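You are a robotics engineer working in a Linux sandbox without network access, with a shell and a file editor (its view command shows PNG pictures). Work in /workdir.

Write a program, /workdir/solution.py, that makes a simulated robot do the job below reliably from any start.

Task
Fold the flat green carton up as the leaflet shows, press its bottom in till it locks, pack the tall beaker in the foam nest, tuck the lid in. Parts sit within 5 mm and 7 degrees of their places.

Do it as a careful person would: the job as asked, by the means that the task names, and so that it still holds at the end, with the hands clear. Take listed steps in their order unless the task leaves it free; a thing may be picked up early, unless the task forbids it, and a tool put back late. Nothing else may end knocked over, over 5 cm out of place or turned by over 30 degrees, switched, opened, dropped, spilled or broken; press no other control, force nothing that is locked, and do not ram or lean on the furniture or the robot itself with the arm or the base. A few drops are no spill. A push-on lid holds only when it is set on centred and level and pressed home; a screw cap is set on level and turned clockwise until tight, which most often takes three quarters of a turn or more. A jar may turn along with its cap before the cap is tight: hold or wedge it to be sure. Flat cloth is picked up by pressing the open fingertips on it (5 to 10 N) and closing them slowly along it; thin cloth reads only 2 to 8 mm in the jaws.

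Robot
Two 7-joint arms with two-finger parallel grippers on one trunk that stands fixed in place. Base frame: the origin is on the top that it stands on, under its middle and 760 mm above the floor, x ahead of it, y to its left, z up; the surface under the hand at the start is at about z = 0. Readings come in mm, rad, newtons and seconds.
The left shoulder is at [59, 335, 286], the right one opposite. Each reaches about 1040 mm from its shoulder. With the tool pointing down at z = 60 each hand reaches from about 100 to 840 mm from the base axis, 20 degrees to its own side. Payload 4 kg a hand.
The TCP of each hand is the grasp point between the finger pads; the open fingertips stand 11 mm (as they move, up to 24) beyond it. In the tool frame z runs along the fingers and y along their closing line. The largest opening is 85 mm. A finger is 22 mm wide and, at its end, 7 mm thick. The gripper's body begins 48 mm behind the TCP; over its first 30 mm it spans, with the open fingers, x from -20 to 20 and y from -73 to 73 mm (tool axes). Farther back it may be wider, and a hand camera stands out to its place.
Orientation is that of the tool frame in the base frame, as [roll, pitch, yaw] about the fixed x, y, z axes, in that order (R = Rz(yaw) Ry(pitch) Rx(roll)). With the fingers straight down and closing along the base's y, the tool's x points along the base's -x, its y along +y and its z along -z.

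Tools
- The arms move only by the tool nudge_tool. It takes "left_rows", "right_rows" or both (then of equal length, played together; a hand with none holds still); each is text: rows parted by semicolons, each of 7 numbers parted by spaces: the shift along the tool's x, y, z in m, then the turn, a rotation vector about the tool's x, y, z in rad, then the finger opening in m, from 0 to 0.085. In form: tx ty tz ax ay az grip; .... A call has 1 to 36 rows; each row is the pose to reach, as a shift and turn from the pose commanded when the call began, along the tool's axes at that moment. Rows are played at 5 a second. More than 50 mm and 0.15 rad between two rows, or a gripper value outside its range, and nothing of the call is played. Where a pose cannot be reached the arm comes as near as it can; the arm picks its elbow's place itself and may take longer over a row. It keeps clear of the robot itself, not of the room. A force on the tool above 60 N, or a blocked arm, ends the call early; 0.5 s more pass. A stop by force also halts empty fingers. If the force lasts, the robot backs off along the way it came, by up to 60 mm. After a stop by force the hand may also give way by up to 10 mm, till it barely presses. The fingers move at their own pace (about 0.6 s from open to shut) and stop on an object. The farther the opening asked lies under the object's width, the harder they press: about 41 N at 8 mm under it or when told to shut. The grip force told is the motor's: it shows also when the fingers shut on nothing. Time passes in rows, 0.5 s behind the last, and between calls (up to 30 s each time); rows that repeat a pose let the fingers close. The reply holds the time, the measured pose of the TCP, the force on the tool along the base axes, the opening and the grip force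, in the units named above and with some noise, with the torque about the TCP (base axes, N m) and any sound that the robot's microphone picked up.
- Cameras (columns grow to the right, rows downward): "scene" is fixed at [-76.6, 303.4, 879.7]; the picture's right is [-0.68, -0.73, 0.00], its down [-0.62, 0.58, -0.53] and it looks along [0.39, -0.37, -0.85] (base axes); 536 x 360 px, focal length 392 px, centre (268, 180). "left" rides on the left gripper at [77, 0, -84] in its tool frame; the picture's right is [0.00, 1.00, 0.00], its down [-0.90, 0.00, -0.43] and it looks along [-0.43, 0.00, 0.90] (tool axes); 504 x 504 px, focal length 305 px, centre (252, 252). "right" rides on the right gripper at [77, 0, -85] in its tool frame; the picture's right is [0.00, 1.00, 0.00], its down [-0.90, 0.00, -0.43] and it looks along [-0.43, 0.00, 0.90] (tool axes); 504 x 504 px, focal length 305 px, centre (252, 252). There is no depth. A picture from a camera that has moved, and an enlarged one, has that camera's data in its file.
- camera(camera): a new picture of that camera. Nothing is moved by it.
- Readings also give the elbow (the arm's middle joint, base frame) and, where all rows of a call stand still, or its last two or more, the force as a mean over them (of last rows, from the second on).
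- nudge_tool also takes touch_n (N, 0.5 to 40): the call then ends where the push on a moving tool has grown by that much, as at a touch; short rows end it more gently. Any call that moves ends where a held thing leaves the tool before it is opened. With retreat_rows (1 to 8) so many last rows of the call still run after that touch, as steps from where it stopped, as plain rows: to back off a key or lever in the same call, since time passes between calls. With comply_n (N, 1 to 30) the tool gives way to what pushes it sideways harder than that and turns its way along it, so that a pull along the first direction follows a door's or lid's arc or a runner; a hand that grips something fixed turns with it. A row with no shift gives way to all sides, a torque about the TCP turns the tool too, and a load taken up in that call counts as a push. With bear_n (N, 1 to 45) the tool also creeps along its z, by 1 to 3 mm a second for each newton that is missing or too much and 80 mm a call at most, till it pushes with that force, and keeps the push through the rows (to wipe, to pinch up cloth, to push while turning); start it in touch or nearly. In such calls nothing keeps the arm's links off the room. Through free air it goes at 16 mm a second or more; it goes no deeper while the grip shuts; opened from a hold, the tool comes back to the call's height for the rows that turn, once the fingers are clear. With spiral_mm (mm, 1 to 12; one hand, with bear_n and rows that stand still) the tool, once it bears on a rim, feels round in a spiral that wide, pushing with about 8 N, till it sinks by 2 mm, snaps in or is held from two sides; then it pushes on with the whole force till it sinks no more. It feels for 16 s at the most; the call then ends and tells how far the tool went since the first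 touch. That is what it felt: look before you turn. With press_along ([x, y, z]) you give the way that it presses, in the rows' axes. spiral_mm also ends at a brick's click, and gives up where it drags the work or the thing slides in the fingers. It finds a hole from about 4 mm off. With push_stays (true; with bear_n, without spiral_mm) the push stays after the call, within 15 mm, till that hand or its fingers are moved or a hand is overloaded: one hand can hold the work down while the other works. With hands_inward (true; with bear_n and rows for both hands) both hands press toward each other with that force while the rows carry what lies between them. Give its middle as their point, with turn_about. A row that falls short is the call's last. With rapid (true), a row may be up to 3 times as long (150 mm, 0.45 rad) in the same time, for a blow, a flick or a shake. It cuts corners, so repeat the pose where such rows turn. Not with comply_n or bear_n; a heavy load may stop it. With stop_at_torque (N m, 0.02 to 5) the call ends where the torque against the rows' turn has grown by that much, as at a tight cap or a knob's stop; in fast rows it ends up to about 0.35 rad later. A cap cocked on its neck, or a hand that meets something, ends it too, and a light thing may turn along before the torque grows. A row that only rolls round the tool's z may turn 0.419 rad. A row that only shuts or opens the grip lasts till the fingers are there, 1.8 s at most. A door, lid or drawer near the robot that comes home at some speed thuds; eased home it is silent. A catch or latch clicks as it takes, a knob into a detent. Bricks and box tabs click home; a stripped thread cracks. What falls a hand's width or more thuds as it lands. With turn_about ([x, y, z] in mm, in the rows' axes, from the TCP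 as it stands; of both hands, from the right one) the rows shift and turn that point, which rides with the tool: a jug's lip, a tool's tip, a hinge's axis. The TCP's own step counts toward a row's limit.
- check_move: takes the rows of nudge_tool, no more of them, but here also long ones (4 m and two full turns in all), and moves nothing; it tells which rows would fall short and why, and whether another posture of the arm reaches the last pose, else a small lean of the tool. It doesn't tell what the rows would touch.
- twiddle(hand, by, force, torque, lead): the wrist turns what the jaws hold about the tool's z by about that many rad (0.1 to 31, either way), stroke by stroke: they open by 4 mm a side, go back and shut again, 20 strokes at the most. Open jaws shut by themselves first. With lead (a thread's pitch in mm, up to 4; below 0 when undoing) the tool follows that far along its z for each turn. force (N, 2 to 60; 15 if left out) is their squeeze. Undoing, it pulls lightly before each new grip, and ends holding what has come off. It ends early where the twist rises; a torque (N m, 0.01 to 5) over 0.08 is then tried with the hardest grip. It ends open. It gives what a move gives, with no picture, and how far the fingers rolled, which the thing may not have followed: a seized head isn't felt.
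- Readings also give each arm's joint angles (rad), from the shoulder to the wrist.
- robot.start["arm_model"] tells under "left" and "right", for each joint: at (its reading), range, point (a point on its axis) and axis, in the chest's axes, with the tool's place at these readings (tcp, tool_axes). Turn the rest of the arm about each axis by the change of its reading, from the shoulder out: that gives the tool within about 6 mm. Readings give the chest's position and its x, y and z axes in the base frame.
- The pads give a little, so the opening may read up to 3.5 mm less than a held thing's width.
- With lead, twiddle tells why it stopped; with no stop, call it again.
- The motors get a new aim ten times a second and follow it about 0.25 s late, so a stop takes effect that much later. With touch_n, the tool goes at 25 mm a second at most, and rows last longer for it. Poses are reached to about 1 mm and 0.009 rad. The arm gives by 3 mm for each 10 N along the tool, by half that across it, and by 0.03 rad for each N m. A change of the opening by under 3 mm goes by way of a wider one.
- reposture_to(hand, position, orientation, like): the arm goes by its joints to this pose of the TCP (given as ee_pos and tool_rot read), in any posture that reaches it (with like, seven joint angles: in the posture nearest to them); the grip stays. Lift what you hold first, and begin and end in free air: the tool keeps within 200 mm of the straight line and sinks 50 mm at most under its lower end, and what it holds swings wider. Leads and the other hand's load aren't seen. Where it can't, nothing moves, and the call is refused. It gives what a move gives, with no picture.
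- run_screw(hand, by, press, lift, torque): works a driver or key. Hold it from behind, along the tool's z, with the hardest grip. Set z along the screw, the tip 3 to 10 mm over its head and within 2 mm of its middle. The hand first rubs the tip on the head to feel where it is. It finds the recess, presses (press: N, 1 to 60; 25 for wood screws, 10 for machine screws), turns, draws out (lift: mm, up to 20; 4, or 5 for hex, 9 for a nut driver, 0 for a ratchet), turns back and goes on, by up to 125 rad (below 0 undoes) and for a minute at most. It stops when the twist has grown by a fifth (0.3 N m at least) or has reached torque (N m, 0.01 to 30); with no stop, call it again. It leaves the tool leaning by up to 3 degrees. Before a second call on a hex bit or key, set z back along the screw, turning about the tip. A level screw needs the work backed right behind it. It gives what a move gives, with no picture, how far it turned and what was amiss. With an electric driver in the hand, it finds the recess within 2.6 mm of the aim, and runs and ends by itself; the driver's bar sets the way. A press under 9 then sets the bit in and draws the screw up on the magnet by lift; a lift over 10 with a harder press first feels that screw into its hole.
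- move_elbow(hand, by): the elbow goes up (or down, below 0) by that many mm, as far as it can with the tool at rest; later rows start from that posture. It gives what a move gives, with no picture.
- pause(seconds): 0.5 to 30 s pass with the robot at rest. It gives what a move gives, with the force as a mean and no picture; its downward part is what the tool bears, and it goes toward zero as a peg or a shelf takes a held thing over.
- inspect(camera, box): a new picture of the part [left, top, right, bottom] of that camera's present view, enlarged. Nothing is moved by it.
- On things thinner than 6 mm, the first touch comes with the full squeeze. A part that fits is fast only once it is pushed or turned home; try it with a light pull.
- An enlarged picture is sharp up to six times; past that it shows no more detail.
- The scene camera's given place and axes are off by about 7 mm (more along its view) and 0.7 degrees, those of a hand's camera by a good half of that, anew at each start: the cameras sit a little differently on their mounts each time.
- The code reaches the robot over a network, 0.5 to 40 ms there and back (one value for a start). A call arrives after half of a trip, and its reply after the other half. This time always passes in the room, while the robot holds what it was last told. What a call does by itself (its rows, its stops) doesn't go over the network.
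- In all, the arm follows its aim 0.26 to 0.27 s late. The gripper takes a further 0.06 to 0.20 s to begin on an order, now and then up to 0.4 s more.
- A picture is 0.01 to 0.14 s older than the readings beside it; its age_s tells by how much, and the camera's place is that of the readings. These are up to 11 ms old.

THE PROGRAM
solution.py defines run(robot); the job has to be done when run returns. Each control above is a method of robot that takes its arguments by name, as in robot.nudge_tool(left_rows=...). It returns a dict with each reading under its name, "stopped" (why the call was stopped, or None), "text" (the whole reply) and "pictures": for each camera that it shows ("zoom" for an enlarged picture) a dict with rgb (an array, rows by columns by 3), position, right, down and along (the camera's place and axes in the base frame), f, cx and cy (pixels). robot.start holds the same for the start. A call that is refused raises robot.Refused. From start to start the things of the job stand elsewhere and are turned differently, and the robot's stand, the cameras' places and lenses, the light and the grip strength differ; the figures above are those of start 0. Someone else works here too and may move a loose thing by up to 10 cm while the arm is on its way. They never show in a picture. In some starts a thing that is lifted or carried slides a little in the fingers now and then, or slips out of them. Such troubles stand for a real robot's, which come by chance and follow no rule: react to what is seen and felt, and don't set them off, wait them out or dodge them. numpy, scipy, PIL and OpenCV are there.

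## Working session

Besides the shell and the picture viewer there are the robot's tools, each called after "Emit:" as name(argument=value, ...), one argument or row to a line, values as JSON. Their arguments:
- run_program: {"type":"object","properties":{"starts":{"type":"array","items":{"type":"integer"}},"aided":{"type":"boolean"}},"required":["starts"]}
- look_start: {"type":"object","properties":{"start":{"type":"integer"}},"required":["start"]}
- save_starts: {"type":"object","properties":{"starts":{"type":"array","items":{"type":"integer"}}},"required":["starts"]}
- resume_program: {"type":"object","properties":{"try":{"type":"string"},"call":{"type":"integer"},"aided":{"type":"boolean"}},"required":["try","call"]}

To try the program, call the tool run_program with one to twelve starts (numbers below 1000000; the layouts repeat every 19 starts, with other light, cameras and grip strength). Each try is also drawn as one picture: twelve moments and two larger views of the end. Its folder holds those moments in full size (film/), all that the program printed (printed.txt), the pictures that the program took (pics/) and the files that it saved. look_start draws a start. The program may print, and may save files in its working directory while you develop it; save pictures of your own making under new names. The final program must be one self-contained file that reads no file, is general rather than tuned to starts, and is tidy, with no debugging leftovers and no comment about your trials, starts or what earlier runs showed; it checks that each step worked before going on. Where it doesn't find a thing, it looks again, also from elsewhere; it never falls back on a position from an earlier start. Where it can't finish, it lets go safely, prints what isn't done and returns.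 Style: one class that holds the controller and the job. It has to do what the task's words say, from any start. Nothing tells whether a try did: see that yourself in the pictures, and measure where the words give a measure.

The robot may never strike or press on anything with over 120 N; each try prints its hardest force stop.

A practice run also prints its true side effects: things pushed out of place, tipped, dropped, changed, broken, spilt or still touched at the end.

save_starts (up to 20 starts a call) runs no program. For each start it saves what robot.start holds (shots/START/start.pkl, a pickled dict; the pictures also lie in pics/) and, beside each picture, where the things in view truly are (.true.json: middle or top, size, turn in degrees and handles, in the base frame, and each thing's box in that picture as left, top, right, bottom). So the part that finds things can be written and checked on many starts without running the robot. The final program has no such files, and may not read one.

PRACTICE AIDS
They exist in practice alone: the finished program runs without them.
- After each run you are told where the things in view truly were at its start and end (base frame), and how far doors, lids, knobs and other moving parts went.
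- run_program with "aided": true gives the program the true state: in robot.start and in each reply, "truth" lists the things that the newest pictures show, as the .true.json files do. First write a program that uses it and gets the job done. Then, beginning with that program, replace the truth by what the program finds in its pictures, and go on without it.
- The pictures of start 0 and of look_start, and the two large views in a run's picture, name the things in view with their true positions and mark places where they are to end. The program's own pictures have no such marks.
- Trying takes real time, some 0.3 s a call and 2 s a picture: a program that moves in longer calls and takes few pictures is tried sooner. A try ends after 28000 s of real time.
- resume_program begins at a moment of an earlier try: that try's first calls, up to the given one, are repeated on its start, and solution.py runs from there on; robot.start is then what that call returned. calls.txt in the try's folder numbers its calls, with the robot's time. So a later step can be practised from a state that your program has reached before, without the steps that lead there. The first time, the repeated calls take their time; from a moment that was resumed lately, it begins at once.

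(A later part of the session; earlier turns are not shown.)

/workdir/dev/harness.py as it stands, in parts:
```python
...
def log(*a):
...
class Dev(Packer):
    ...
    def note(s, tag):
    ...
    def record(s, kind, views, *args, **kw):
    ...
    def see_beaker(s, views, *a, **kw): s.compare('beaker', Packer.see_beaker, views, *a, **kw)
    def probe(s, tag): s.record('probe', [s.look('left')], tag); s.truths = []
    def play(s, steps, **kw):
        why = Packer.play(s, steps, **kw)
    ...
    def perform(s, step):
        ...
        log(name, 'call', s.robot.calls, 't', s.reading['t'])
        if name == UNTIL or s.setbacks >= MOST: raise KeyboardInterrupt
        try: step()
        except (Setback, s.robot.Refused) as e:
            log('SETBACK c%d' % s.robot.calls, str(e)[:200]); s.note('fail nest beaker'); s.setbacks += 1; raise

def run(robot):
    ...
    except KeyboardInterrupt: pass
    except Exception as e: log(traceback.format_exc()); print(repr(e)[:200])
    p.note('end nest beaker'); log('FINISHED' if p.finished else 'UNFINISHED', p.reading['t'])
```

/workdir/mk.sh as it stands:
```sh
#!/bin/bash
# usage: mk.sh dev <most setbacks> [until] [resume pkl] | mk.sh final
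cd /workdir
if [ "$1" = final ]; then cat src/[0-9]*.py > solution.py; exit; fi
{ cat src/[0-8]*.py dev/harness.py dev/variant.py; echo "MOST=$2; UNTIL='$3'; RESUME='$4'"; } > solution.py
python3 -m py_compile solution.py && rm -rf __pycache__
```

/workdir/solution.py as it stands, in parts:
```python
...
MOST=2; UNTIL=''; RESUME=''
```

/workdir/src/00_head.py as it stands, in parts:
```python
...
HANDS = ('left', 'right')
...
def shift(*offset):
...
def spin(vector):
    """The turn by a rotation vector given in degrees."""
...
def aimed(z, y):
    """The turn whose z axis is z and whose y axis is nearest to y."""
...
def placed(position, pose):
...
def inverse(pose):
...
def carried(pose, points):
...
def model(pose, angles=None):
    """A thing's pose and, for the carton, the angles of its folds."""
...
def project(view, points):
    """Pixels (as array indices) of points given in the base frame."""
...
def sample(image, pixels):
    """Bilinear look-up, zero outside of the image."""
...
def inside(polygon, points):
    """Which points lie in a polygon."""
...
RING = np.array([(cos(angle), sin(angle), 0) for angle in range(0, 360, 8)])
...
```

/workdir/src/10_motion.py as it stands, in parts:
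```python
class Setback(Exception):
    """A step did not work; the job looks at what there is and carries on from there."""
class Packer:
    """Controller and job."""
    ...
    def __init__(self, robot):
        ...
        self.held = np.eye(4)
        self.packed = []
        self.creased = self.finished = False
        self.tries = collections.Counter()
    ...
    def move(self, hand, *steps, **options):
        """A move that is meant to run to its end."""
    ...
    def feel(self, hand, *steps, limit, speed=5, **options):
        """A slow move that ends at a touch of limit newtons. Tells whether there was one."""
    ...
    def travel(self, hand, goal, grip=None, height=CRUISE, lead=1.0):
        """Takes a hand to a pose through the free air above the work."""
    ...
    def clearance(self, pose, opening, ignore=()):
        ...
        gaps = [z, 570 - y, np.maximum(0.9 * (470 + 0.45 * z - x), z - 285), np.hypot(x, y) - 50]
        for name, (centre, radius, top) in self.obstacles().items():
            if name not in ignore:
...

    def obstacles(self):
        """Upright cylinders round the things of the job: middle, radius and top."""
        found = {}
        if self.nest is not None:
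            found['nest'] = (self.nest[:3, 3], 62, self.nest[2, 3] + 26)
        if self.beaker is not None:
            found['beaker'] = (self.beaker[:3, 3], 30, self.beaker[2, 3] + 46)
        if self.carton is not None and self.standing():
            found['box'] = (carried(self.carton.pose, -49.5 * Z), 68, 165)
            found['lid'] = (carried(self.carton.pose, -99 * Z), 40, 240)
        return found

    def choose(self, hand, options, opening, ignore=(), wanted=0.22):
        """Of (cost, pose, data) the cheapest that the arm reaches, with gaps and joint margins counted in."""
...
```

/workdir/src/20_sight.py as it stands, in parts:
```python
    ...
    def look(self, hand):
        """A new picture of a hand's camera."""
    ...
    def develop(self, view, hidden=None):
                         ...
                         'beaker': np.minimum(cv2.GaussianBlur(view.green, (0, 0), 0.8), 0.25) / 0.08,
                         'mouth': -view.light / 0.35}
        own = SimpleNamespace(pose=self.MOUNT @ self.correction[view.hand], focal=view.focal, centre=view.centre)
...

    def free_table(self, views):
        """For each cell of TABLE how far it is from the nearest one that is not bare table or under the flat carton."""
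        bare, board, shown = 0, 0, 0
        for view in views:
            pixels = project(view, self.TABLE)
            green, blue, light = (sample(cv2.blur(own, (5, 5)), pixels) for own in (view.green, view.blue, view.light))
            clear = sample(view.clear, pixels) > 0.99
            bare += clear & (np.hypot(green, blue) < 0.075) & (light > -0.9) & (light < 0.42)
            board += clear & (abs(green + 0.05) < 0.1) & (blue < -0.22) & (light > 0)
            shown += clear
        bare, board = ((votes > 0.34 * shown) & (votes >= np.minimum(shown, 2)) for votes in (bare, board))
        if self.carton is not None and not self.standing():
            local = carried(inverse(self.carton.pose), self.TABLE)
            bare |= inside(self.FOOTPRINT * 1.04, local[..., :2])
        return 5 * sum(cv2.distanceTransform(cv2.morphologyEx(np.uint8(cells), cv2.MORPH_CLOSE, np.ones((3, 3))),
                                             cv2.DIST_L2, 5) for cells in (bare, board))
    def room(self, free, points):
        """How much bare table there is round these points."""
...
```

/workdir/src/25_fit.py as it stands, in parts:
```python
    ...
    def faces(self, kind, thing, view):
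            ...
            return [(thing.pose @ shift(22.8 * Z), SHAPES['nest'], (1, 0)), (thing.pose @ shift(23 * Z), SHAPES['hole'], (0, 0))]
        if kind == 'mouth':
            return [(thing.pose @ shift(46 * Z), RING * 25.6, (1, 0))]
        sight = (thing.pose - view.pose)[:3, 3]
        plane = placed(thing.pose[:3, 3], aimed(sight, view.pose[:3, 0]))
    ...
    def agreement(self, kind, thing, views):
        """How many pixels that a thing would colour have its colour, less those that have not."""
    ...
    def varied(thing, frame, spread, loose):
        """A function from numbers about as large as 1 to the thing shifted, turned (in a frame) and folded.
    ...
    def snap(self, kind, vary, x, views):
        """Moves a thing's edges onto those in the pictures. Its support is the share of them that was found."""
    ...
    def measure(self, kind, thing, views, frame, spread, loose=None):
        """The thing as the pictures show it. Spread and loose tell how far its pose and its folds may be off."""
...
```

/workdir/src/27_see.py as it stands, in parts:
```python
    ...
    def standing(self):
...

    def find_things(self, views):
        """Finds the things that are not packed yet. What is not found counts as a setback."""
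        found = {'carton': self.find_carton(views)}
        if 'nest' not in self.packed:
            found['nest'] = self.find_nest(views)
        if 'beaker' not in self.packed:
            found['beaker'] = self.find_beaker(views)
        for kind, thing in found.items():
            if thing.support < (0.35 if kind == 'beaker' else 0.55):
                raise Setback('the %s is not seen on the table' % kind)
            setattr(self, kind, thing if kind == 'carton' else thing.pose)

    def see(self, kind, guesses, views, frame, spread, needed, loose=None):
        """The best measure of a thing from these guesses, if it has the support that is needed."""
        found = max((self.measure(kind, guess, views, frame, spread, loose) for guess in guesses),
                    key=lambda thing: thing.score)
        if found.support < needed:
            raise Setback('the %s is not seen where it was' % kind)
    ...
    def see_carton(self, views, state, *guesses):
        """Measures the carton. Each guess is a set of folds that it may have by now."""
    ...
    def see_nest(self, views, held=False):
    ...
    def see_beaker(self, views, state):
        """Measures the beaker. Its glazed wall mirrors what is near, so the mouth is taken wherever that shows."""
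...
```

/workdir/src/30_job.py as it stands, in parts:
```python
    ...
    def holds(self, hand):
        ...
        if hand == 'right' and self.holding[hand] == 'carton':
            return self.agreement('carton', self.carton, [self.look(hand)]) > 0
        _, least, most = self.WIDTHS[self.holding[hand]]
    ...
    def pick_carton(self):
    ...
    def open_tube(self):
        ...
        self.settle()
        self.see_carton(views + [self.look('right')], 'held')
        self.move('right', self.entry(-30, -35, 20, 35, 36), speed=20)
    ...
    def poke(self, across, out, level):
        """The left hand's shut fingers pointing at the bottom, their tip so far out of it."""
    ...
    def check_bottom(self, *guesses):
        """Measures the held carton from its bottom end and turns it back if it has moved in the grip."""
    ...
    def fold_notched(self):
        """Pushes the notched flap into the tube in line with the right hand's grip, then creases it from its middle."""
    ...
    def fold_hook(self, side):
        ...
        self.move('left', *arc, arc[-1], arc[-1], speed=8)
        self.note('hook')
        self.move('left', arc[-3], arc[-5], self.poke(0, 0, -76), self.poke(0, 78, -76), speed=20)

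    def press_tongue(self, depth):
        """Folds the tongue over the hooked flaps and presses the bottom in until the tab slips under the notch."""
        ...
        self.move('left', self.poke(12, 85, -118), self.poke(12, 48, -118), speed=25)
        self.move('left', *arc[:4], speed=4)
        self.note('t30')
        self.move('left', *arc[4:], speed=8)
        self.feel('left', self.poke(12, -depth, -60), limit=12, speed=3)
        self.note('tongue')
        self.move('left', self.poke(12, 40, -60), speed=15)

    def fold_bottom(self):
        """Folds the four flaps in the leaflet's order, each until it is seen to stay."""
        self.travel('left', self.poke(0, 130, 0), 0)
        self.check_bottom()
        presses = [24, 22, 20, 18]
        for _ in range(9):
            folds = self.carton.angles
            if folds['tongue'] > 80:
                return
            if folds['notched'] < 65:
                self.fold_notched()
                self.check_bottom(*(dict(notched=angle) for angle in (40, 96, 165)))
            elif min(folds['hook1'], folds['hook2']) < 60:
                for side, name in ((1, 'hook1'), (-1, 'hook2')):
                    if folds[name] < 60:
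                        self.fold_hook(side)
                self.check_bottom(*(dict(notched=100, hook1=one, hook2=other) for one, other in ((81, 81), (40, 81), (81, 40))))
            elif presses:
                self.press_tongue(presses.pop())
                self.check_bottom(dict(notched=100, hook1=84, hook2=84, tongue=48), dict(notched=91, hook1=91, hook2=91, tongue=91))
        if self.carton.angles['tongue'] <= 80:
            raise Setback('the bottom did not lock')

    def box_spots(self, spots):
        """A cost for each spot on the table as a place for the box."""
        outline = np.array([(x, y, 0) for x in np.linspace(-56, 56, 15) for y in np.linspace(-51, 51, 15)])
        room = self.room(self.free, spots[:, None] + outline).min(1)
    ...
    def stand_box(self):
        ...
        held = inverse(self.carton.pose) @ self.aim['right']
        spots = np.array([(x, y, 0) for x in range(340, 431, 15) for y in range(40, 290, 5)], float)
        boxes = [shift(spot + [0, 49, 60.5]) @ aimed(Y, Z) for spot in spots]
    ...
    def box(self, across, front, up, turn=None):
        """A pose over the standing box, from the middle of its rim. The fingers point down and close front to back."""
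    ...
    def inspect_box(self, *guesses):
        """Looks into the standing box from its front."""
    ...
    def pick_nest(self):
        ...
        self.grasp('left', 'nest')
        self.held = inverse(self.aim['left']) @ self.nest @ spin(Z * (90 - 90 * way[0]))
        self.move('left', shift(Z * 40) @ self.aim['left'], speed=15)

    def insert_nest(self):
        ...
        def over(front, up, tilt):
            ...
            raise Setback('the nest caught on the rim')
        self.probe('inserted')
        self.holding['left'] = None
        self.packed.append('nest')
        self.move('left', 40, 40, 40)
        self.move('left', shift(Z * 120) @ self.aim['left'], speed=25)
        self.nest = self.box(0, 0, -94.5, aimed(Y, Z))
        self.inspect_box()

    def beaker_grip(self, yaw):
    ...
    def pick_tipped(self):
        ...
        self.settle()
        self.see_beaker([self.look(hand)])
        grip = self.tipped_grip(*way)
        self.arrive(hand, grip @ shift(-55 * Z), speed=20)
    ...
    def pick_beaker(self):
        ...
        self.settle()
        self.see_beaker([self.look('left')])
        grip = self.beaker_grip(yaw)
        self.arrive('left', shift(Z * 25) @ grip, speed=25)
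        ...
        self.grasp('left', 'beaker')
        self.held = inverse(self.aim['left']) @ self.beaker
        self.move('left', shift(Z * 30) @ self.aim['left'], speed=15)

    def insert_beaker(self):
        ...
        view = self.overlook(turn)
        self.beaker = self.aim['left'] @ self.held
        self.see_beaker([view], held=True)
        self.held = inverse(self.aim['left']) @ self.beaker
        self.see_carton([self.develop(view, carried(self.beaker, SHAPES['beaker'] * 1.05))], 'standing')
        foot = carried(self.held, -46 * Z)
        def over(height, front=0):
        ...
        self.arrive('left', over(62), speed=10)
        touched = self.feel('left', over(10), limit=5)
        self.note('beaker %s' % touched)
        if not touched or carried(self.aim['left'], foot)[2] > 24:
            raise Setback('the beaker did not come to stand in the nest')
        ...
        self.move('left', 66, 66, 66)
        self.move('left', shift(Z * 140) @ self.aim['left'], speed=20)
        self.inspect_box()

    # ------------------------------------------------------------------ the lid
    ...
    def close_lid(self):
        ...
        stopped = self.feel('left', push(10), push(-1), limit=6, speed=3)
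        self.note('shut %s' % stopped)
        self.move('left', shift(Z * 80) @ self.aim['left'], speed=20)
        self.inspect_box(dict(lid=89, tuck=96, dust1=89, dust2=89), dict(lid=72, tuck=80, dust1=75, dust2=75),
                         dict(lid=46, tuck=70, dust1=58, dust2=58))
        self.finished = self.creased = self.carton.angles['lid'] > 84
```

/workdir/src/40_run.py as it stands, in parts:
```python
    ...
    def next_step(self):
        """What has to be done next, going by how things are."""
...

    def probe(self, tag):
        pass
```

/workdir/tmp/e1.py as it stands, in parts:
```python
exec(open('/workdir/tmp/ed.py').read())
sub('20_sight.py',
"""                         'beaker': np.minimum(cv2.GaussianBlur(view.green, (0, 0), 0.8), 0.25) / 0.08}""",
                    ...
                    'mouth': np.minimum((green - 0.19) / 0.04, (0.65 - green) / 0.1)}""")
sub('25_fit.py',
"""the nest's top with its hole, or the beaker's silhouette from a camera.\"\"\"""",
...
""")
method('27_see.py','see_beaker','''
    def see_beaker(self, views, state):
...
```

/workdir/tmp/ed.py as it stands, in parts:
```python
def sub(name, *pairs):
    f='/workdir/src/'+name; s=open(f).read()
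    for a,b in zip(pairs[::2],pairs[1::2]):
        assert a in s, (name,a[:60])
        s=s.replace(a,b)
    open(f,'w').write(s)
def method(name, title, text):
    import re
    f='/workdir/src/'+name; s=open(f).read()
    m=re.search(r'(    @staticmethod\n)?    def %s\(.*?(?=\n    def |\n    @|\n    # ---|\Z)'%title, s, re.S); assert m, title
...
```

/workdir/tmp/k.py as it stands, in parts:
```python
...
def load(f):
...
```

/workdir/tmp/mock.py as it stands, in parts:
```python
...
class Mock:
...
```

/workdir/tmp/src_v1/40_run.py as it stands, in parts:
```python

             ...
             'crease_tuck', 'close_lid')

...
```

View /workdir/tmp/a.png

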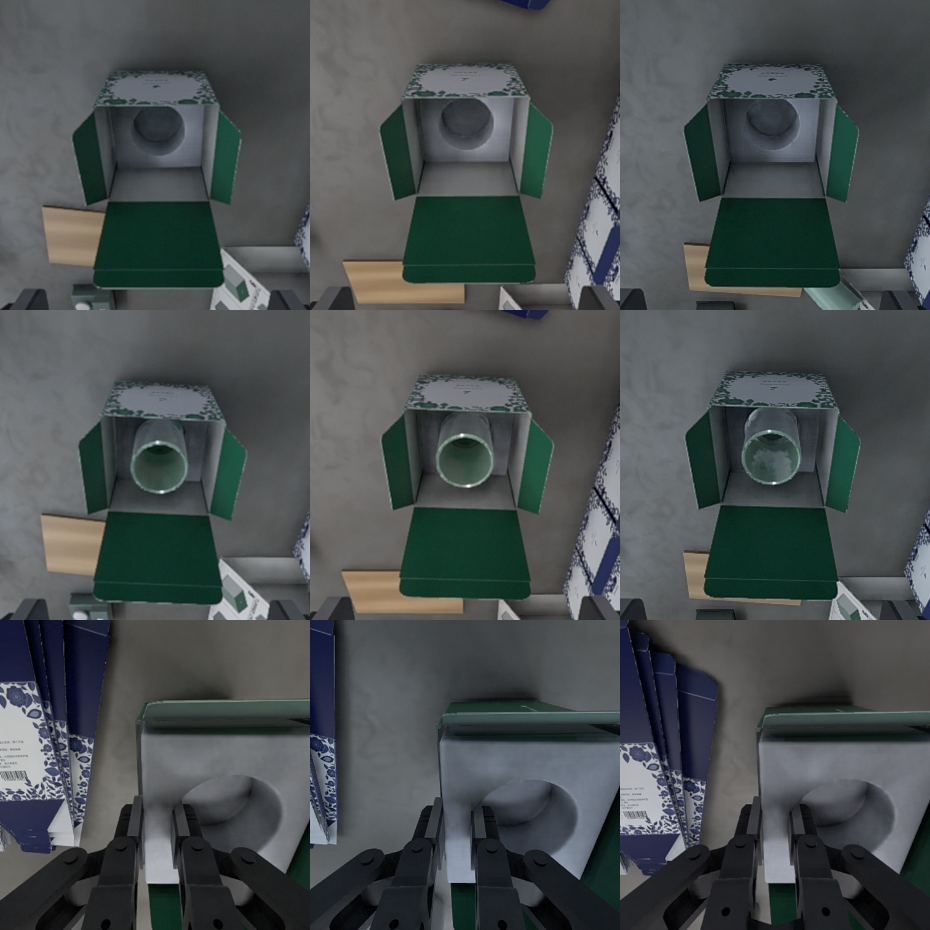

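```bash
cd /workdir && export OMP_NUM_THREADS=1 OPENBLAS_NUM_THREADS=1 && cat > tmp/e2.py <<'EOF'
exec(open('/workdir/tmp/ed.py').read())
sub('10_motion.py',
"""        for name, (centre, radius, top) in self.obstacles().items():""","""        for name, centre, radius, top in self.obstacles():""",
"        self.packed = []\n","        self.packed, self.doubted = [], None\n")
method('10_motion.py','obstacles','''
    def obstacles(self):
        """Upright cylinders round the things of the job: name, middle, radius and top."""
        found = []
        if self.nest is not None:
            found.append(('nest', self.nest[:3, 3], 62, self.nest[2, 3] + 26))
        if self.beaker is not None:
            found.append(('beaker', self.beaker[:3, 3], 30, self.beaker[2, 3] + 46))
        if self.carton is not None and self.standing():
            found += [('box', self.box(across, front, 0)[:3, 3], 34, 165) for across in (-34, 34) for front in (-22, 22)]
            found += [('lid', self.box(across, -54, 0)[:3, 3], 20, 240) for across in (-40, 0, 40)]
        return found
''')
sub('20_sight.py',
"""'mouth': -view.light / 0.35}""","""'mouth': -view.light / 0.35, 'hole': -view.light / 0.15}""")
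method('20_sight.py','free_table','''
    def free_table(self, views):
        """For each cell of TABLE how far it is from the nearest one that is not bare table or under the flat carton."""
        votes, shown = 0, 0
        for view in views:
            pixels = project(view, self.TABLE)
            green, blue, light = (sample(cv2.blur(own, (5, 5)), pixels) for own in (view.green, view.blue, view.light))
            clear = sample(view.clear, pixels) > 0.99
            votes += clear & (np.hypot(green, blue) < 0.075) & (light > -0.9) & (light < 0.42)
            shown += clear
        bare = (votes > 0.34 * shown) & (votes >= np.minimum(shown, 2))
        if self.carton is not None and not self.standing():
            bare |= inside(self.FOOTPRINT * 1.04, carried(inverse(self.carton.pose), self.TABLE)[..., :2])
        return 5 * cv2.distanceTransform(cv2.morphologyEx(np.uint8(bare), cv2.MORPH_CLOSE, np.ones((3, 3))), cv2.DIST_L2, 5)
''')
sub('25_fit.py',
"""        if kind == 'mouth':
            return [(thing.pose @ shift(46 * Z), RING * 25.6, (1, 0))]
""","""        if kind in ('mouth', 'hole'):
            height, radius = (46, 25.6) if kind == 'mouth' else (23, 31)
            return [(thing.pose @ shift(height * Z), RING * radius, (1, 0))]
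""")
method('27_see.py','find_things','''
    def find_things(self, views):
        """Finds the things that are not surely packed. What should be on the table and is not counts as a setback."""
        for kind, find, needed in (('carton', self.find_carton, 0.55), ('nest', self.find_nest, 0.55),
                                   ('beaker', self.find_beaker, 0.35)):
            if kind in self.packed and kind != self.doubted:
                continue
            thing = find(views)
            if kind in self.packed:
                self.doubted = None
                if thing.support < needed or np.linalg.norm((thing.pose - self.box(0, 0, 0))[:2, 3]) < 70:
                    continue
                self.packed.remove(kind)
            if thing.support < needed:
                raise Setback('the %s is not seen on the table' % kind)
            setattr(self, kind, thing if kind == 'carton' else thing.pose)
''')
s=open('/workdir/src/27_see.py').read()
s+='''
    def see_packed(self, views, kind):
        """Checks that the nest's hole, or the beaker's mouth, shows as deep in the box as it should."""
        self.packed.append(kind)
        pose = self.box(0, 0, -94 if kind == 'nest' else -59, aimed(Y, Z))
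        setattr(self, kind, pose)
        vary = self.varied(model(pose), shift(pose[:3, 3]), (2, 2, 2, 0.3, 0.3, 0.3), {})
        if self.snap('hole' if kind == 'nest' else 'mouth', vary, np.zeros(6), views).support < 0.25:
            self.doubted = kind
            raise Setback('the %s is not seen in the box' % kind)
'''
open('/workdir/src/27_see.py','w').write(s)
sub('30_job.py',
"return self.agreement('carton', self.carton, [self.look(hand)]) > 0","return (self.look(hand).evidence['carton'] > 0).mean() > 0.035",
"self.see_carton(views + [self.look('right')], 'held')","self.see_carton(views + [self.look('right')], 'lifted')",
"""        self.note('hook')
        self.move('left', arc[-3], arc[-5], self.poke(0, 0, -76), self.poke(0, 78, -76), speed=20)""",
"""        self.reading = self.robot.pause(seconds=5)
        self.note('hook')
        self.move('left', arc[-3], arc[-5], self.poke(side * 18, 78, -76), speed=20)""",
"""        self.move('left', *arc[:4], speed=4)
        self.note('t30')
        self.move('left', *arc[4:], speed=8)
        self.feel('left', self.poke(12, -depth, -60), limit=12, speed=3)
        self.note('tongue')
        self.move('left', self.poke(12, 40, -60), speed=15)
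""","""        if self.feel('left', *arc[:5], limit=8, speed=4):
            self.note('jam')
            self.move('left', self.poke(12, 85, -118), speed=15)
            return False
        self.note('t40')
        self.move('left', *arc[5:], speed=8)
        self.feel('left', self.poke(12, -depth, -60), limit=12, speed=3)
        self.note('tongue')
        self.move('left', self.poke(12, 40, -60), speed=15)
        return True
""",
"""until the tab slips under the notch.\"\"\"""","""until the tab slips under the notch.

        Tells whether the tongue got past the hooked flaps.\"\"\"""",
"y in range(40, 290, 5)","y in range(65, 290, 5)",
"""        self.probe('inserted')
""","",
"""        self.packed.append('nest')
""","",
"""        self.nest = self.box(0, 0, -94.5, aimed(Y, Z))
        self.inspect_box()
""","""        self.see_packed([self.inspect_box()], 'nest')
""",
"""        self.held = inverse(self.aim['left']) @ self.nest @ spin(Z * (90 - 90 * way[0]))
""","""        self.held = inverse(self.aim['left']) @ self.nest @ spin(Z * (90 - 90 * way[0]))
        self.held[1, 3] = np.copysign(37.2, self.held[1, 3])
""",
"""        self.see_beaker([self.look(hand)])
        grip = self.tipped_grip""","""        self.see_beaker([self.look(hand)], 'aslant')
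        grip = self.tipped_grip""",
"""        self.see_beaker([self.look(hand)])
        if hand""","""        self.see_beaker([self.look(hand)], 'aslant')
        if hand""",
"""        self.see_beaker([self.look('left')])
""","""        self.beaker = shift(self.beaker[:3, 3])
        self.see_beaker([self.look('left')], 'upright')
""",
"""        self.held = inverse(self.aim['left']) @ self.beaker
        self.move('left', shift(Z * 30)""","""        self.held = inverse(self.aim['left']) @ self.beaker
        self.held[1, 3] = 0
        self.move('left', shift(Z * 30)""",
"self.see_beaker([view], held=True)","self.see_beaker([view], 'held')",
"over(10), limit=5)","over(2), limit=5)",
"foot)[2] > 24:","foot)[2] > 28:",
"""        self.beaker = self.aim['left'] @ self.held
        self.holding['left'] = None
        self.packed.append('beaker')
""","""        self.holding['left'] = None
""",
"""        self.move('left', shift(Z * 140) @ self.aim['left'], speed=20)
        self.inspect_box()
""","""        self.move('left', shift(Z * 140) @ self.aim['left'], speed=20)
        self.see_packed([self.inspect_box()], 'beaker')
""",
"""        self.note('shut %s' % stopped)
""","""        self.reading = self.robot.pause(seconds=4)
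        self.note('shut %s' % stopped)
""",
"self.carton.angles['lid'] > 84","self.carton.angles['lid'] > 81")
method('30_job.py','fold_bottom','''
    def fold_bottom(self):
        """Folds the four flaps in the leaflet's order, each until it is seen to stay."""
        self.travel('left', self.poke(0, 130, 0), 0)
        self.check_bottom()
        presses, passed = [24, 24, 22, 20, 18], True
        for _ in range(10):
            folds = self.carton.angles
            if folds['tongue'] > 80:
                return
            slack = [side for side, name in ((1, 'hook1'), (-1, 'hook2')) if folds[name] < (74 if passed else 180)]
            if folds['notched'] < 65:
                self.fold_notched()
                self.check_bottom(*(dict(notched=angle) for angle in (40, 96, 165)))
            elif slack and folds['tongue'] < 25:
                for side in slack:
                    self.fold_hook(side)
                passed = True
                self.check_bottom(*(dict(notched=100, hook1=one, hook2=other) for one, other in ((86, 86), (40, 86), (86, 40))))
            elif presses:
                passed = self.press_tongue(presses.pop())
                self.check_bottom(dict(notched=100, hook1=84, hook2=84, tongue=48 if passed else 10),
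                                  dict(notched=91, hook1=91, hook2=91, tongue=91))
        if self.carton.angles['tongue'] <= 80:
            raise Setback('the bottom did not lock')
''')
s=open('/workdir/dev/harness.py').read()
s=s.replace("    def probe(s, tag): s.record('probe', [s.look('left')], tag); s.truths = []\n",
"""    def see_packed(s, views, kind):
        s.record('packed', views, kind); snap = s.snap
        def spy(*a):
            f = snap(*a); log('    packed', kind, '%.2f' % f.support, (f.pose - getattr(s, kind))[:3, 3]); return f
        s.snap = spy
        try: Packer.see_packed(s, views, kind)
        finally: del s.snap
""")
open('/workdir/dev/harness.py','w').write(s)
sub('40_run.py',"""
    def probe(self, tag):
        pass
""","")
EOF
python3 tmp/e2.py; cat > tmp/pk.py <<'EOF'
exec(open('/workdir/tmp/k.py').read())
ims={}
for f in sorted(glob.glob('runs/040*/see_*_carton.pkl')):
    d=pickle.load(open(f,'rb'))
    if d['step'] in('flare_flaps','insert_nest','insert_beaker'): ims[(d['step'],f.split('/')[1])]=f
for k in sorted(ims):
    p,vs,d=load(ims[k]); p.see_carton(vs,'standing'); snap=p.snap; out=[]
    for kind in ('nest','beaker'):
        p.snap=lambda *a:(lambda r:(out.append((kind,'%.2f'%r.support,(r.pose-getattr(p,kind))[:3,3])),r)[1])(snap(*a))
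        try: p.see_packed(vs,kind)
        except Setback: pass
    print(k,out)
EOF
python3 tmp/pk.py; cat tmp/fm.py; cat tmp/mock.py
```

```text
('flare_flaps', '040_start2') [('nest', '0.25', array([-0.8, -0.7,  0.3])), ('beaker', '0.00', array([0., 0., 0.]))]
('flare_flaps', '040_start3') [('nest', '0.35', array([-0.4, -1.1,  0.2])), ('beaker', '0.00', array([0., 0., 0.]))]
('flare_flaps', '040_start4') [('nest', '0.34', array([-0.8, -1.6,  0.5])), ('beaker', '0.00', array([0., 0., 0.]))]
('flare_flaps', '040_start7') [('nest', '0.24', array([ 0.4,  0.2, -0.2])), ('beaker', '0.00', array([0., 0., 0.]))]
('flare_flaps', '040_start8') [('nest', '0.34', array([-2.7,  0.8, -0.3])), ('beaker', '0.02', array([-0.1, -0.1,  0. ]))]
('insert_beaker', '040_start2') [('nest', '0.46', array([-0.6, -1.3, -0.4])), ('beaker', '0.64', array([-0.7, -0.8, -1.2]))]
('insert_beaker', '040_start3') [('nest', '0.45', array([ 1.3, -0.7,  0.1])), ('beaker', '0.87', array([-1.1, -2.1,  0.1]))]
('insert_beaker', '040_start4') [('nest', '0.60', array([-0.3,  1.2, -0.2])), ('beaker', '0.90', array([-1. , -2.5, -0.4]))]
('insert_beaker', '040_start7') [('nest', '0.49', array([-0.8,  1.2, -0.8])), ('beaker', '0.78', array([-0.5, -2.7,  0. ]))]
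('insert_beaker', '040_start8') [('nest', '0.35', array([-2.6,  0.4,  0.1])), ('beaker', '0.68', array([-0.3, -3.7,  1.8]))]
('insert_nest', '040_start2') [('nest', '0.42', array([-1.5, -0.3, -0.3])), ('beaker', '0.01', array([ 0. ,  0.1, -0. ]))]
('insert_nest', '040_start3') [('nest', '0.54', array([-1.7,  0.5, -0.8])), ('beaker', '0.02', array([ 0.2,  0.2, -0.1]))]
('insert_nest', '040_start4') [('nest', '0.60', array([ 0.2,  0.2, -0.6])), ('beaker', '0.00', array([ 0.,  0., -0.]))]
('insert_nest', '040_start7') [('nest', '0.66', array([ 0.9, -0.2, -0.5])), ('beaker', '0.00', array([-0. ,  0.1, -0.1]))]
('insert_nest', '040_start8') [('nest', '0.56', array([-0.4,  3. , -1.8])), ('beaker', '0.01', array([ 0.1, -0.3,  0.1]))]
exec(open('/workdir/tmp/k.py').read())
ims=[]
for f in sys.argv[1:]:
    p,vs,d=load(glob.glob('runs/%s_start%s/see_*things.pkl'%tuple(f.split('/')))[0])
    st=pickle.load(open(glob.glob('runs/%s_start%s/ckpt_*pick_carton.pkl'%tuple(f.split('/')))[0],'rb')); p.carton,p.nest,p.beaker=st['carton'],st['nest'],st['beaker']
    free=p.free_table(vs)
    G=np.stack(np.meshgrid(np.arange(40,640,1.25),np.arange(-400,640,1.25),0,indexing='ij'),-1)[:,:,0]
    st=[np.where((sample(v.clear,project(v,G))>.99)[...,None],sample(np.float32(bright(v)),project(v,G)),np.nan) for v in vs]
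    im=np.uint8(np.nan_to_num(np.nanmedian(st,0))); m=cv2.resize(np.uint8(free>0),im.shape[1::-1],interpolation=0)
    im[cv2.morphologyEx(m,cv2.MORPH_GRADIENT,np.ones((2,2)))>0]=(255,0,255)
    for y in range(-400,640,100): cv2.putText(im,str(y),(int((y+400)/1.25),12),0,.4,(255,255,0))
    for x in range(100,640,100): cv2.putText(im,str(x),(0,int((x-40)/1.25)),0,.4,(255,255,0))
    ims.append(im)
sheet(ims,2)
# kinematic dry run of the job on the saved layouts
exec(open('/workdir/tmp/k.py').read())
import traceback
class Mock:
    class Refused(Exception): pass
    def __init__(s,k):
        s.start=pickle.load(open(f'/workdir/shots/{k}/start.pkl','rb')); s.k=Packer(SimpleNamespace(start=s.start))
        s.q={h:s.k.joints(h) for h in HANDS}; s.pose=dict(s.k.aim); s.g={h:85. for h in HANDS}; s.t=0; s.msgs=[]; s.step=''; s.n=0; s.dy=max(0,truths(k).get('foam nest',{'centre':[0,0]})['centre'][1]+60); s.op=dict(s.g)
    def reply(s,stopped=None):
        r=dict(t=s.t,stopped=stopped,text=''); s.n+=1
        for h in HANDS:
            r.update({h+'_ee_pos':s.pose[h][:3,3].tolist(),h+'_tool_rot':Rotation.from_matrix(s.pose[h][:3,:3]).as_euler('xyz').tolist(),h+'_wrist_force':[0,0,0],h+'_opening':s.op[h],h+'_finger_force':0,h+'_joint angles':s.q[h].tolist()})
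        return r
    def say(s,m):
        m=s.step+':'+m
        if not any(x[:len(s.step)+8]==m[:len(s.step)+8] for x in s.msgs): s.msgs.append(m)
    def nudge_tool(s,**kw):
        for h in HANDS:
            if h+'_rows' not in kw: continue
            R=np.array([[float(x) for x in r.split()] for r in kw[h+'_rows'].split(';')]); assert len(R)<=36
            P=[s.pose[h]@shift(r[:3]*1000)@spin(np.degrees(r[3:6])) for r in R]
            for a,b in zip([s.pose[h]]+P,P):
                assert np.linalg.norm((a-b)[:3,3])<50 and np.linalg.norm(turn_of(inverse(a)@b))<8.59
                s.q[h],m=s.k.follow(h,s.q[h],[b])
                if m<0.0: s.say(f'{h[0]}limit {m:.2f} {b[:3,3].round()} q{np.argmax(abs(s.q[h])/[3.05,2.2,3.05,2.53,3.05,2.04,3.05])+1}')
                pts=s.k.chain(h,s.q[h])[1]
                if pts[:,1].max()>520+s.dy: s.say(f'{h[0]}window {pts[:,1].max():.0f}')
            s.pose[h]=P[-1]; g=R[-1,6]*1000; assert 0<=R[:,6].min() and R[:,6].max()<=.085
            if abs(g-s.g[h])>.1: s.op[h]={(48,15):26,(42,8):16,(80,48):56,(85,48):56 if s.step=='pick_tipped' else 48,(5,0):3 if s.step=='squeeze_tuck' else 0}.get((round(s.g[h]),round(g)),g)
            s.g[h]=g
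        s.t+=len(R)*.2+.5
        if kw.get('touch_n')==5 and s.step=='insert_beaker': return s.reply('force')
        return s.reply('force' if kw.get('touch_n')==4 and s.step=='pick_carton' else None)
    def pause(s,seconds): s.t+=seconds; return s.reply()
    def move_elbow(s,hand,by):
        for _ in range(40): s.q[hand]=s.q[hand]+s.k.joint_step(hand,s.q[hand],s.pose[hand],rise=.4)[0]
        s.t+=2; return s.reply()
    def reposture_to(s,hand,position,orientation,like):
        s.say(f'{hand[0]}REPOSTURE {np.round(position)}'); s.pose[hand]=shift(position); s.pose[hand][:3,:3]=Rotation.from_euler('xyz',orientation).as_matrix(); s.q[hand]=np.array(like); s.t+=14; return s.reply()
class Dry(Packer):
    def look(s,h): s.looks+=1; return SimpleNamespace(hand=h)
    def balance(s,v): pass
    def calibrate(s,v): pass
    def develop(s,v): return v
    def free_table(s,v):
        T=s.TABLE; yb=s.T.get('beaker board',{'centre':[0,s.nest[1,3]-20]})['centre'][1]
        f=(T[...,0]<555)&(T[...,1]>yb+65)&(T[...,1]<yb+430)|inside(s.FOOTPRINT*1.04,carried(inverse(s.carton.pose),T)[...,:2])
        return cv2.distanceTransform(np.uint8(f),cv2.DIST_L2,5)*5
    def find_things(s,v):
        T=s.T; t=T.get('green beaker carton',dict(centre=[210,190,0],yaw=0))
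        s.carton=SimpleNamespace(pose=shift(t['centre'])@spin(Z*t['yaw'])@shift(96.8,0,8),angles=dict(tube=4,notched=0,hook1=0,hook2=0,tongue=0,dust1=0,dust2=0,lid=0,tuck=0))
        n=T.get('foam nest',dict(centre=[200,-50,32],yaw=10)); s.nest=shift(n['centre'])@spin(Z*n['yaw'])
        b=T.get('tall beaker',dict(centre=[350,-50,54],tilt=0)); s.beaker=shift(b['centre'])@spin(Y*b['tilt'])
        if b['tilt']>20 and False: s.beaker=shift(340,-100,54)
    def see_carton(s,v,mode,*g):
        if g: s.carton.angles.update(g[{'fold_bottom':len(g)//3 if len(g)==3 and len(g[0])==1 else len(g)==2}.get(s.robot.step,0)])
    def see_nest(s,*a,**k): pass
    def see_beaker(s,*a,**k): pass
    def develop(s,v,h=None): return v
    def plan_pick(s,w):
        o=Packer.plan_pick(s,w); s.robot.msgs.append('%d,%d,%d,%d'%(*o[0][:2],o[1],o[2])); return o
    def perform(s,step):
        s.robot.step=step.__name__
        try: step()
        except Setback as e: s.robot.msgs.append(s.robot.step+' SETBACK '+str(e)); raise KeyboardInterrupt
if __name__=='__main__':
  for k in (map(int,sys.argv[1:]) if sys.argv[1:] else range(19)):
    r=Mock(k); p=Dry(r); p.T=truths(k); p.looks=0
    try: p.work()
    except KeyboardInterrupt: pass
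    print(k,p.finished,round(r.t),r.n,p.looks,' | '.join(r.msgs))
```

```bash
cd /workdir && export OMP_NUM_THREADS=1 OPENBLAS_NUM_THREADS=1 && cat > tmp/pk.py <<'EOF'
exec(open('/workdir/tmp/k.py').read())
ims={}
for f in sorted(glob.glob('runs/040*/see_*_carton.pkl')):
    d=pickle.load(open(f,'rb'))
    if d['step'] in('flare_flaps','insert_nest','insert_beaker'): ims[(d['step'],f.split('/')[1])]=f
for k in sorted(ims):
    p,vs,d=load(ims[k]); p.see_carton(vs,'standing'); v=vs[0]; out=[]
    for up,r,half in ((-71,31,True),(-13,25.6,False)):
        ring=RING[RING[:,1]>-.3] if half else RING
        pose=p.box(0,-1,up,aimed(Y,-Z))
        a,b=(sample(cv2.blur(v.light,(3,3)),project(v,carried(pose,ring*(r+s)))) for s in ((4,-4) if half else (1.7,-4)))
        out.append('%.2f'%np.median(a-b)); out.append('g%.2f'%np.median(sample(v.green,project(v,carried(pose,ring*(r-6))))))
    print(k,out)
EOF
python3 tmp/pk.py
```

```text
('flare_flaps', '040_start2') ['0.06', 'g0.04', '0.00', 'g0.04']
('flare_flaps', '040_start3') ['0.07', 'g0.04', '-0.00', 'g0.04']
('flare_flaps', '040_start4') ['0.09', 'g0.03', '-0.01', 'g0.03']
('flare_flaps', '040_start7') ['0.08', 'g0.05', '0.00', 'g0.06']
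('flare_flaps', '040_start8') ['0.17', 'g0.02', '0.01', 'g0.01']
('insert_beaker', '040_start2') ['0.29', 'g0.02', '0.53', 'g0.02']
('insert_beaker', '040_start3') ['-0.07', 'g0.11', '0.46', 'g0.24']
('insert_beaker', '040_start4') ['0.22', 'g0.27', '0.61', 'g0.27']
('insert_beaker', '040_start7') ['0.27', 'g0.34', '0.49', 'g0.29']
('insert_beaker', '040_start8') ['0.02', 'g0.15', '0.10', 'g0.19']
('insert_nest', '040_start2') ['0.13', 'g0.03', '0.11', 'g0.03']
('insert_nest', '040_start3') ['0.25', 'g0.03', '0.07', 'g0.03']
('insert_nest', '040_start4') ['0.41', 'g0.03', '0.04', 'g0.02']
('insert_nest', '040_start7') ['0.46', 'g0.06', '0.09', 'g0.03']
('insert_nest', '040_start8') ['-0.06', 'g0.00', '0.07', 'g0.01']
```

```bash
cd /workdir && export OMP_NUM_THREADS=1 OPENBLAS_NUM_THREADS=1 && cat > tmp/pk.py <<'EOF'
exec(open('/workdir/tmp/k.py').read())
ims={}
for f in sorted(glob.glob('runs/040*/see_*_carton.pkl')):
    d=pickle.load(open(f,'rb'))
    if d['step'] in('flare_flaps','insert_nest'): ims[(d['step'],f.split('/')[1])]=f
I=[]
for k in sorted(ims):
    p,vs,d=load(ims[k]); p.see_carton(vs,'standing'); v=vs[0]; out=[]
    for pts in ([p.box(a,f,-71)[:3,3] for a in range(-44,45,4) for f in (-42,-39,-36)],[p.box(a,-49,u)[:3,3] for a in range(-44,45,4) for u in (-62,-58,-54)],[p.box(a,-49,u)[:3,3] for a in range(-44,45,4) for u in (-30,-20,-10)]):
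        out.append('%.2f %.2f'%tuple(np.median(sample(cv2.blur(c,(3,3)),project(v,np.array(pts)))) for c in (v.blue,v.light)))
    print(k,out)
EOF
python3 tmp/pk.py
```

```text
('flare_flaps', '040_start2') ['0.03 -0.12', '0.03 0.02', '0.04 0.05']
('flare_flaps', '040_start3') ['0.03 -0.29', '0.03 -0.13', '0.04 -0.11']
('flare_flaps', '040_start4') ['0.03 0.02', '0.03 0.15', '0.03 0.18']
('flare_flaps', '040_start7') ['0.03 -0.16', '0.03 0.01', '0.03 0.02']
('flare_flaps', '040_start8') ['-0.03 -0.03', '-0.00 0.18', '0.01 0.23']
('insert_nest', '040_start2') ['0.13 -0.07', '0.05 -0.18', '0.05 0.09']
('insert_nest', '040_start3') ['0.14 -0.02', '0.06 -0.33', '0.05 -0.03']
('insert_nest', '040_start4') ['0.13 0.12', '0.05 -0.13', '0.05 0.16']
('insert_nest', '040_start7') ['0.13 -0.07', '0.06 -0.42', '0.05 -0.10']
('insert_nest', '040_start8') ['0.12 0.00', '0.03 0.15', '0.03 0.32']
```

```bash
cd /workdir && export OMP_NUM_THREADS=1 OPENBLAS_NUM_THREADS=1 && cat > tmp/e3.py <<'EOF'
exec(open('/workdir/tmp/ed.py').read())
sub('20_sight.py',""", 'hole': -view.light / 0.15}""","}")
sub('25_fit.py',"""        if kind in ('mouth', 'hole'):
            height, radius = (46, 25.6) if kind == 'mouth' else (23, 31)
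            return [(thing.pose @ shift(height * Z), RING * radius, (1, 0))]
""","""        if kind == 'mouth':
            return [(thing.pose @ shift(46 * Z), RING * 25.6, (1, 0))]
""")
method('27_see.py','see_packed','''
    def see_packed(self, view, kind):
        """Checks that the bluish foam, or the beaker's mouth, shows as deep in the box as it should."""
        pose = self.box(0, 0, -94 if kind == 'nest' else -59, aimed(Y, Z))
        if kind == 'nest':
            foam, wall = (np.median(sample(cv2.blur(view.blue, (3, 3)), project(view, np.array(
                [self.box(across, front, up)[:3, 3] for across in range(-44, 45)])))) for front, up in ((-39, -71), (-49, -20)))
            seen = foam - wall > 0.035
        else:
            seen = self.measure('mouth', model(pose), [view], shift(pose[:3, 3]), (2, 2, 2, 0.3, 0.3, 0.3)).support > 0.3
        setattr(self, kind, pose)
        self.packed.append(kind)
        if not seen:
            self.doubted = kind
            raise Setback('the %s is not seen in the box' % kind)
''')
sub('30_job.py',"self.see_packed([self.inspect_box()], 'nest')","self.see_packed(self.inspect_box(), 'nest')","self.see_packed([self.inspect_box()], 'beaker')","self.see_packed(self.inspect_box(), 'beaker')")
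s=open('/workdir/dev/harness.py').read()
a=s.index("    def see_packed"); b=s.index("    def play(")
s=s[:a]+s[b:]
open('/workdir/dev/harness.py','w').write(s)
s=open('/workdir/tmp/mock.py').read()
s=s.replace("    def see_nest(s,*a,**k): pass","    def see_packed(s,v,kind): s.packed.append(kind); setattr(s,kind,s.box(0,0,-94,aimed(Y,Z)))\n    def see_nest(s,*a,**k): pass")
open('/workdir/tmp/mock.py','w').write(s)
EOF
python3 tmp/e3.py; cat > tmp/fm.py <<'EOF'
exec(open('/workdir/tmp/k.py').read())
ims=[]
for f in sys.argv[1:]:
    p,vs,d=load(sorted(glob.glob('runs/%s_start%s/see_*things.pkl'%tuple(f.split('/'))))[0])
    st=pickle.load(open(sorted(glob.glob('runs/%s_start%s/ckpt_*pick_carton.pkl'%tuple(f.split('/'))))[0],'rb')); p.carton,p.nest,p.beaker=st['carton'],st['nest'],st['beaker']
    free=p.free=p.free_table(vs)
    G=np.stack(np.meshgrid(np.arange(40,640,2.),np.arange(-400,640,2.),0,indexing='ij'),-1)[:,:,0]
    st=[np.where((sample(v.clear,project(v,G))>.99)[...,None],sample(np.float32(bright(v)),project(v,G)),np.nan) for v in vs]
    im=np.uint8(np.nan_to_num(np.nanmedian(st,0))); m=cv2.resize(np.uint8(free>0),im.shape[1::-1],interpolation=0)
    im[cv2.morphologyEx(m,cv2.MORPH_GRADIENT,np.ones((2,2)))>0]=(255,0,255)
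    spots=np.array([(x,y,0) for x in range(340,431,15) for y in range(65,263,5)],float); c=p.box_spots(spots); b=spots[c.argmin()]; print(f,b,c.min())
    cv2.rectangle(im,(int((b[1]-49+400)/2),int((b[0]-54-40)/2)),(int((b[1]+49+400)/2),int((b[0]+54-40)/2)),(0,255,255))
    for y in range(-400,640,100): cv2.putText(im,str(y),(int((y+400)/2),12),0,.4,(255,255,0))
    for x in range(100,640,100): cv2.putText(im,str(x),(0,int((x-40)/2)),0,.4,(255,255,0))
    ims.append(im)
sheet(ims,3)
EOF
python3 tmp/fm.py 040/2 040/3 040/4 040/6 040/7 040/8 2>&1 | grep -v Warn | grep -v nanm; python3 tmp/mock.py 0 8 14 18
```

```text
040/2 [385. 180.   0.] -78.5
040/3 [385. 210.   0.] -80.0
040/4 [385. 210.   0.] -80.0
040/6 [385. 210.   0.] -80.0
040/7 [385. 245.   0.] -78.25
040/8 [430. 260.   0.] -45.66246033967957
0 True 322 178 37 0,0,1,-15 | pick_carton:llimit -0.01 [367.  27. 251.] q7
8 True 337 187 38 -60,0,1,0 | 0,0,1,0
14 True 324 178 37 0,0,1,0
18 True 380 207 40 -75,-60,1,0 | 0,0,1,0
```

View /workdir/tmp/a.png

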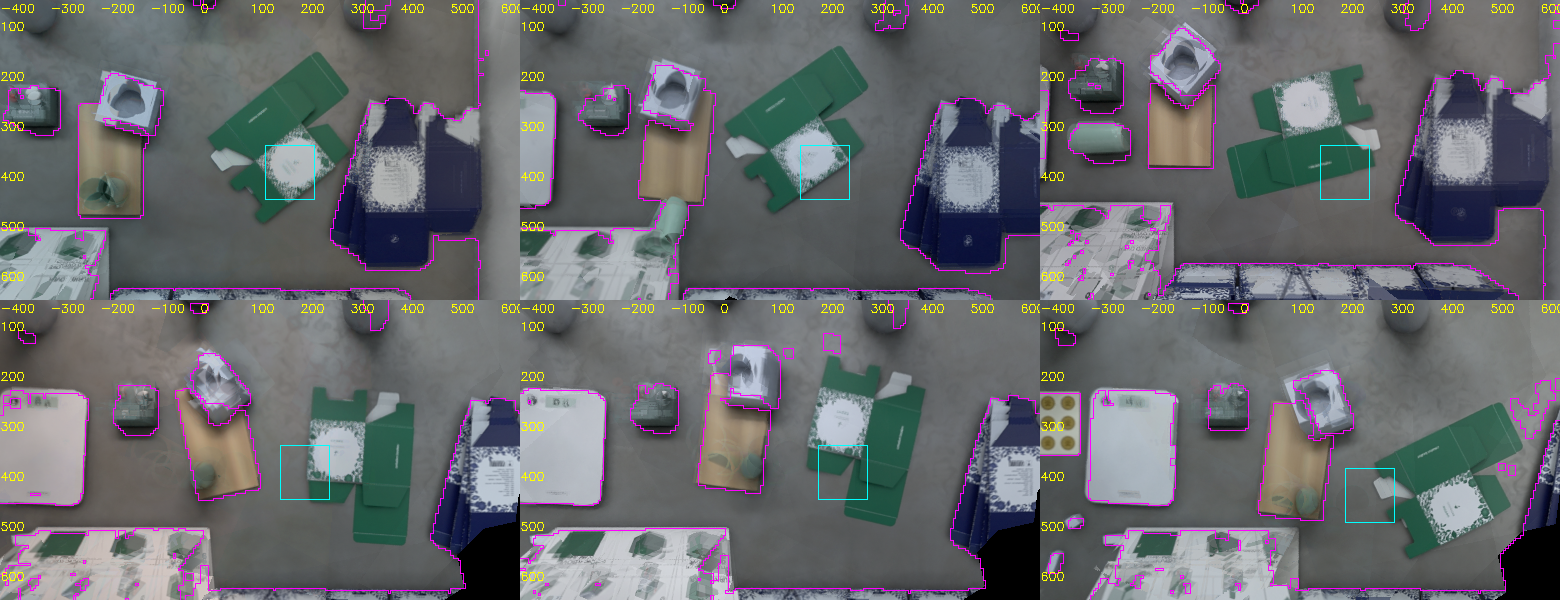

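```bash
cd /workdir && export OMP_NUM_THREADS=1 OPENBLAS_NUM_THREADS=1 && cat > tmp/e4.py <<'EOF'
exec(open('/workdir/tmp/ed.py').read())
method('40_run.py','work','''
    def set_down(self, hand):
        """Lowers what a hand holds onto bare table and lets go."""
        spots = self.TABLE[30:80:4, 30:170:4].reshape(-1, 3)
        costs = 0.05 * np.linalg.norm(spots - self.aim[hand][:3, 3], axis=1) - np.minimum(self.room(self.free, spots), 150)
        above, _ = self.choose(hand, [(cost, placed(spot + 200 * Z, self.aim[hand]), None) for cost, spot in zip(costs, spots)], 0)
        self.travel(hand, above)
        self.feel(hand, shift(-175 * Z) @ above, limit=3)
        self.holding[hand] = None

    def give_up(self):
        """Lets go safely and tells what is not done."""
        for hand in HANDS:
            if self.holding[hand]:
                self.attempt(lambda: self.set_down(hand))
        self.attempt(self.recover)
        locked = self.carton is not None and self.carton.angles['tongue'] > 80
        done = {'fold the carton and lock its bottom': locked, 'put the nest in': 'nest' in self.packed,
                'put the beaker in': 'beaker' in self.packed, 'tuck the lid in': self.finished}
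        print('Not done: %s.' % '; '.join(task for task in done if not done[task]))

    def attempt(self, step):
        """Runs a step and tells whether it worked."""
        try:
            self.perform(step)
        except (Setback, self.robot.Refused, ValueError, IndexError, cv2.error) as trouble:
            print('%s: %s' % (step.__name__.replace('_', ' '), trouble))
            return False
        return True

    def work(self):
        while not self.finished:
            step = self.next_step()
            self.tries[step.__name__] += 1
            if self.tries[step.__name__] > (9 if step == self.survey else 4):
                return self.give_up()
            if not self.attempt(step):
                self.attempt(self.recover)
''')
s=open('/workdir/dev/harness.py').read()
s=s.replace("        except (Setback, s.robot.Refused) as e:\n            log('SETBACK c%d' % s.robot.calls, str(e)[:200]);","        except Exception as e:\n            if not isinstance(e, (Setback, s.robot.Refused)): log(traceback.format_exc())\n            log('SETBACK c%d' % s.robot.calls, str(e)[:200]);")
s=s.replace("s.setbacks >= MOST: raise","(s.setbacks >= MOST and name != 'recover'): raise")
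open('/workdir/dev/harness.py','w').write(s)
EOF
python3 tmp/e4.py; python3 tmp/mock.py 1 5; ./mk.sh dev 4
```

```text
1 True 330 184 38 45,-30,1,-22 | 0,0,1,-22
5 True 325 182 38 survey:lwindow 573 | 195,-30,1,-8 | 0,0,1,-8
```

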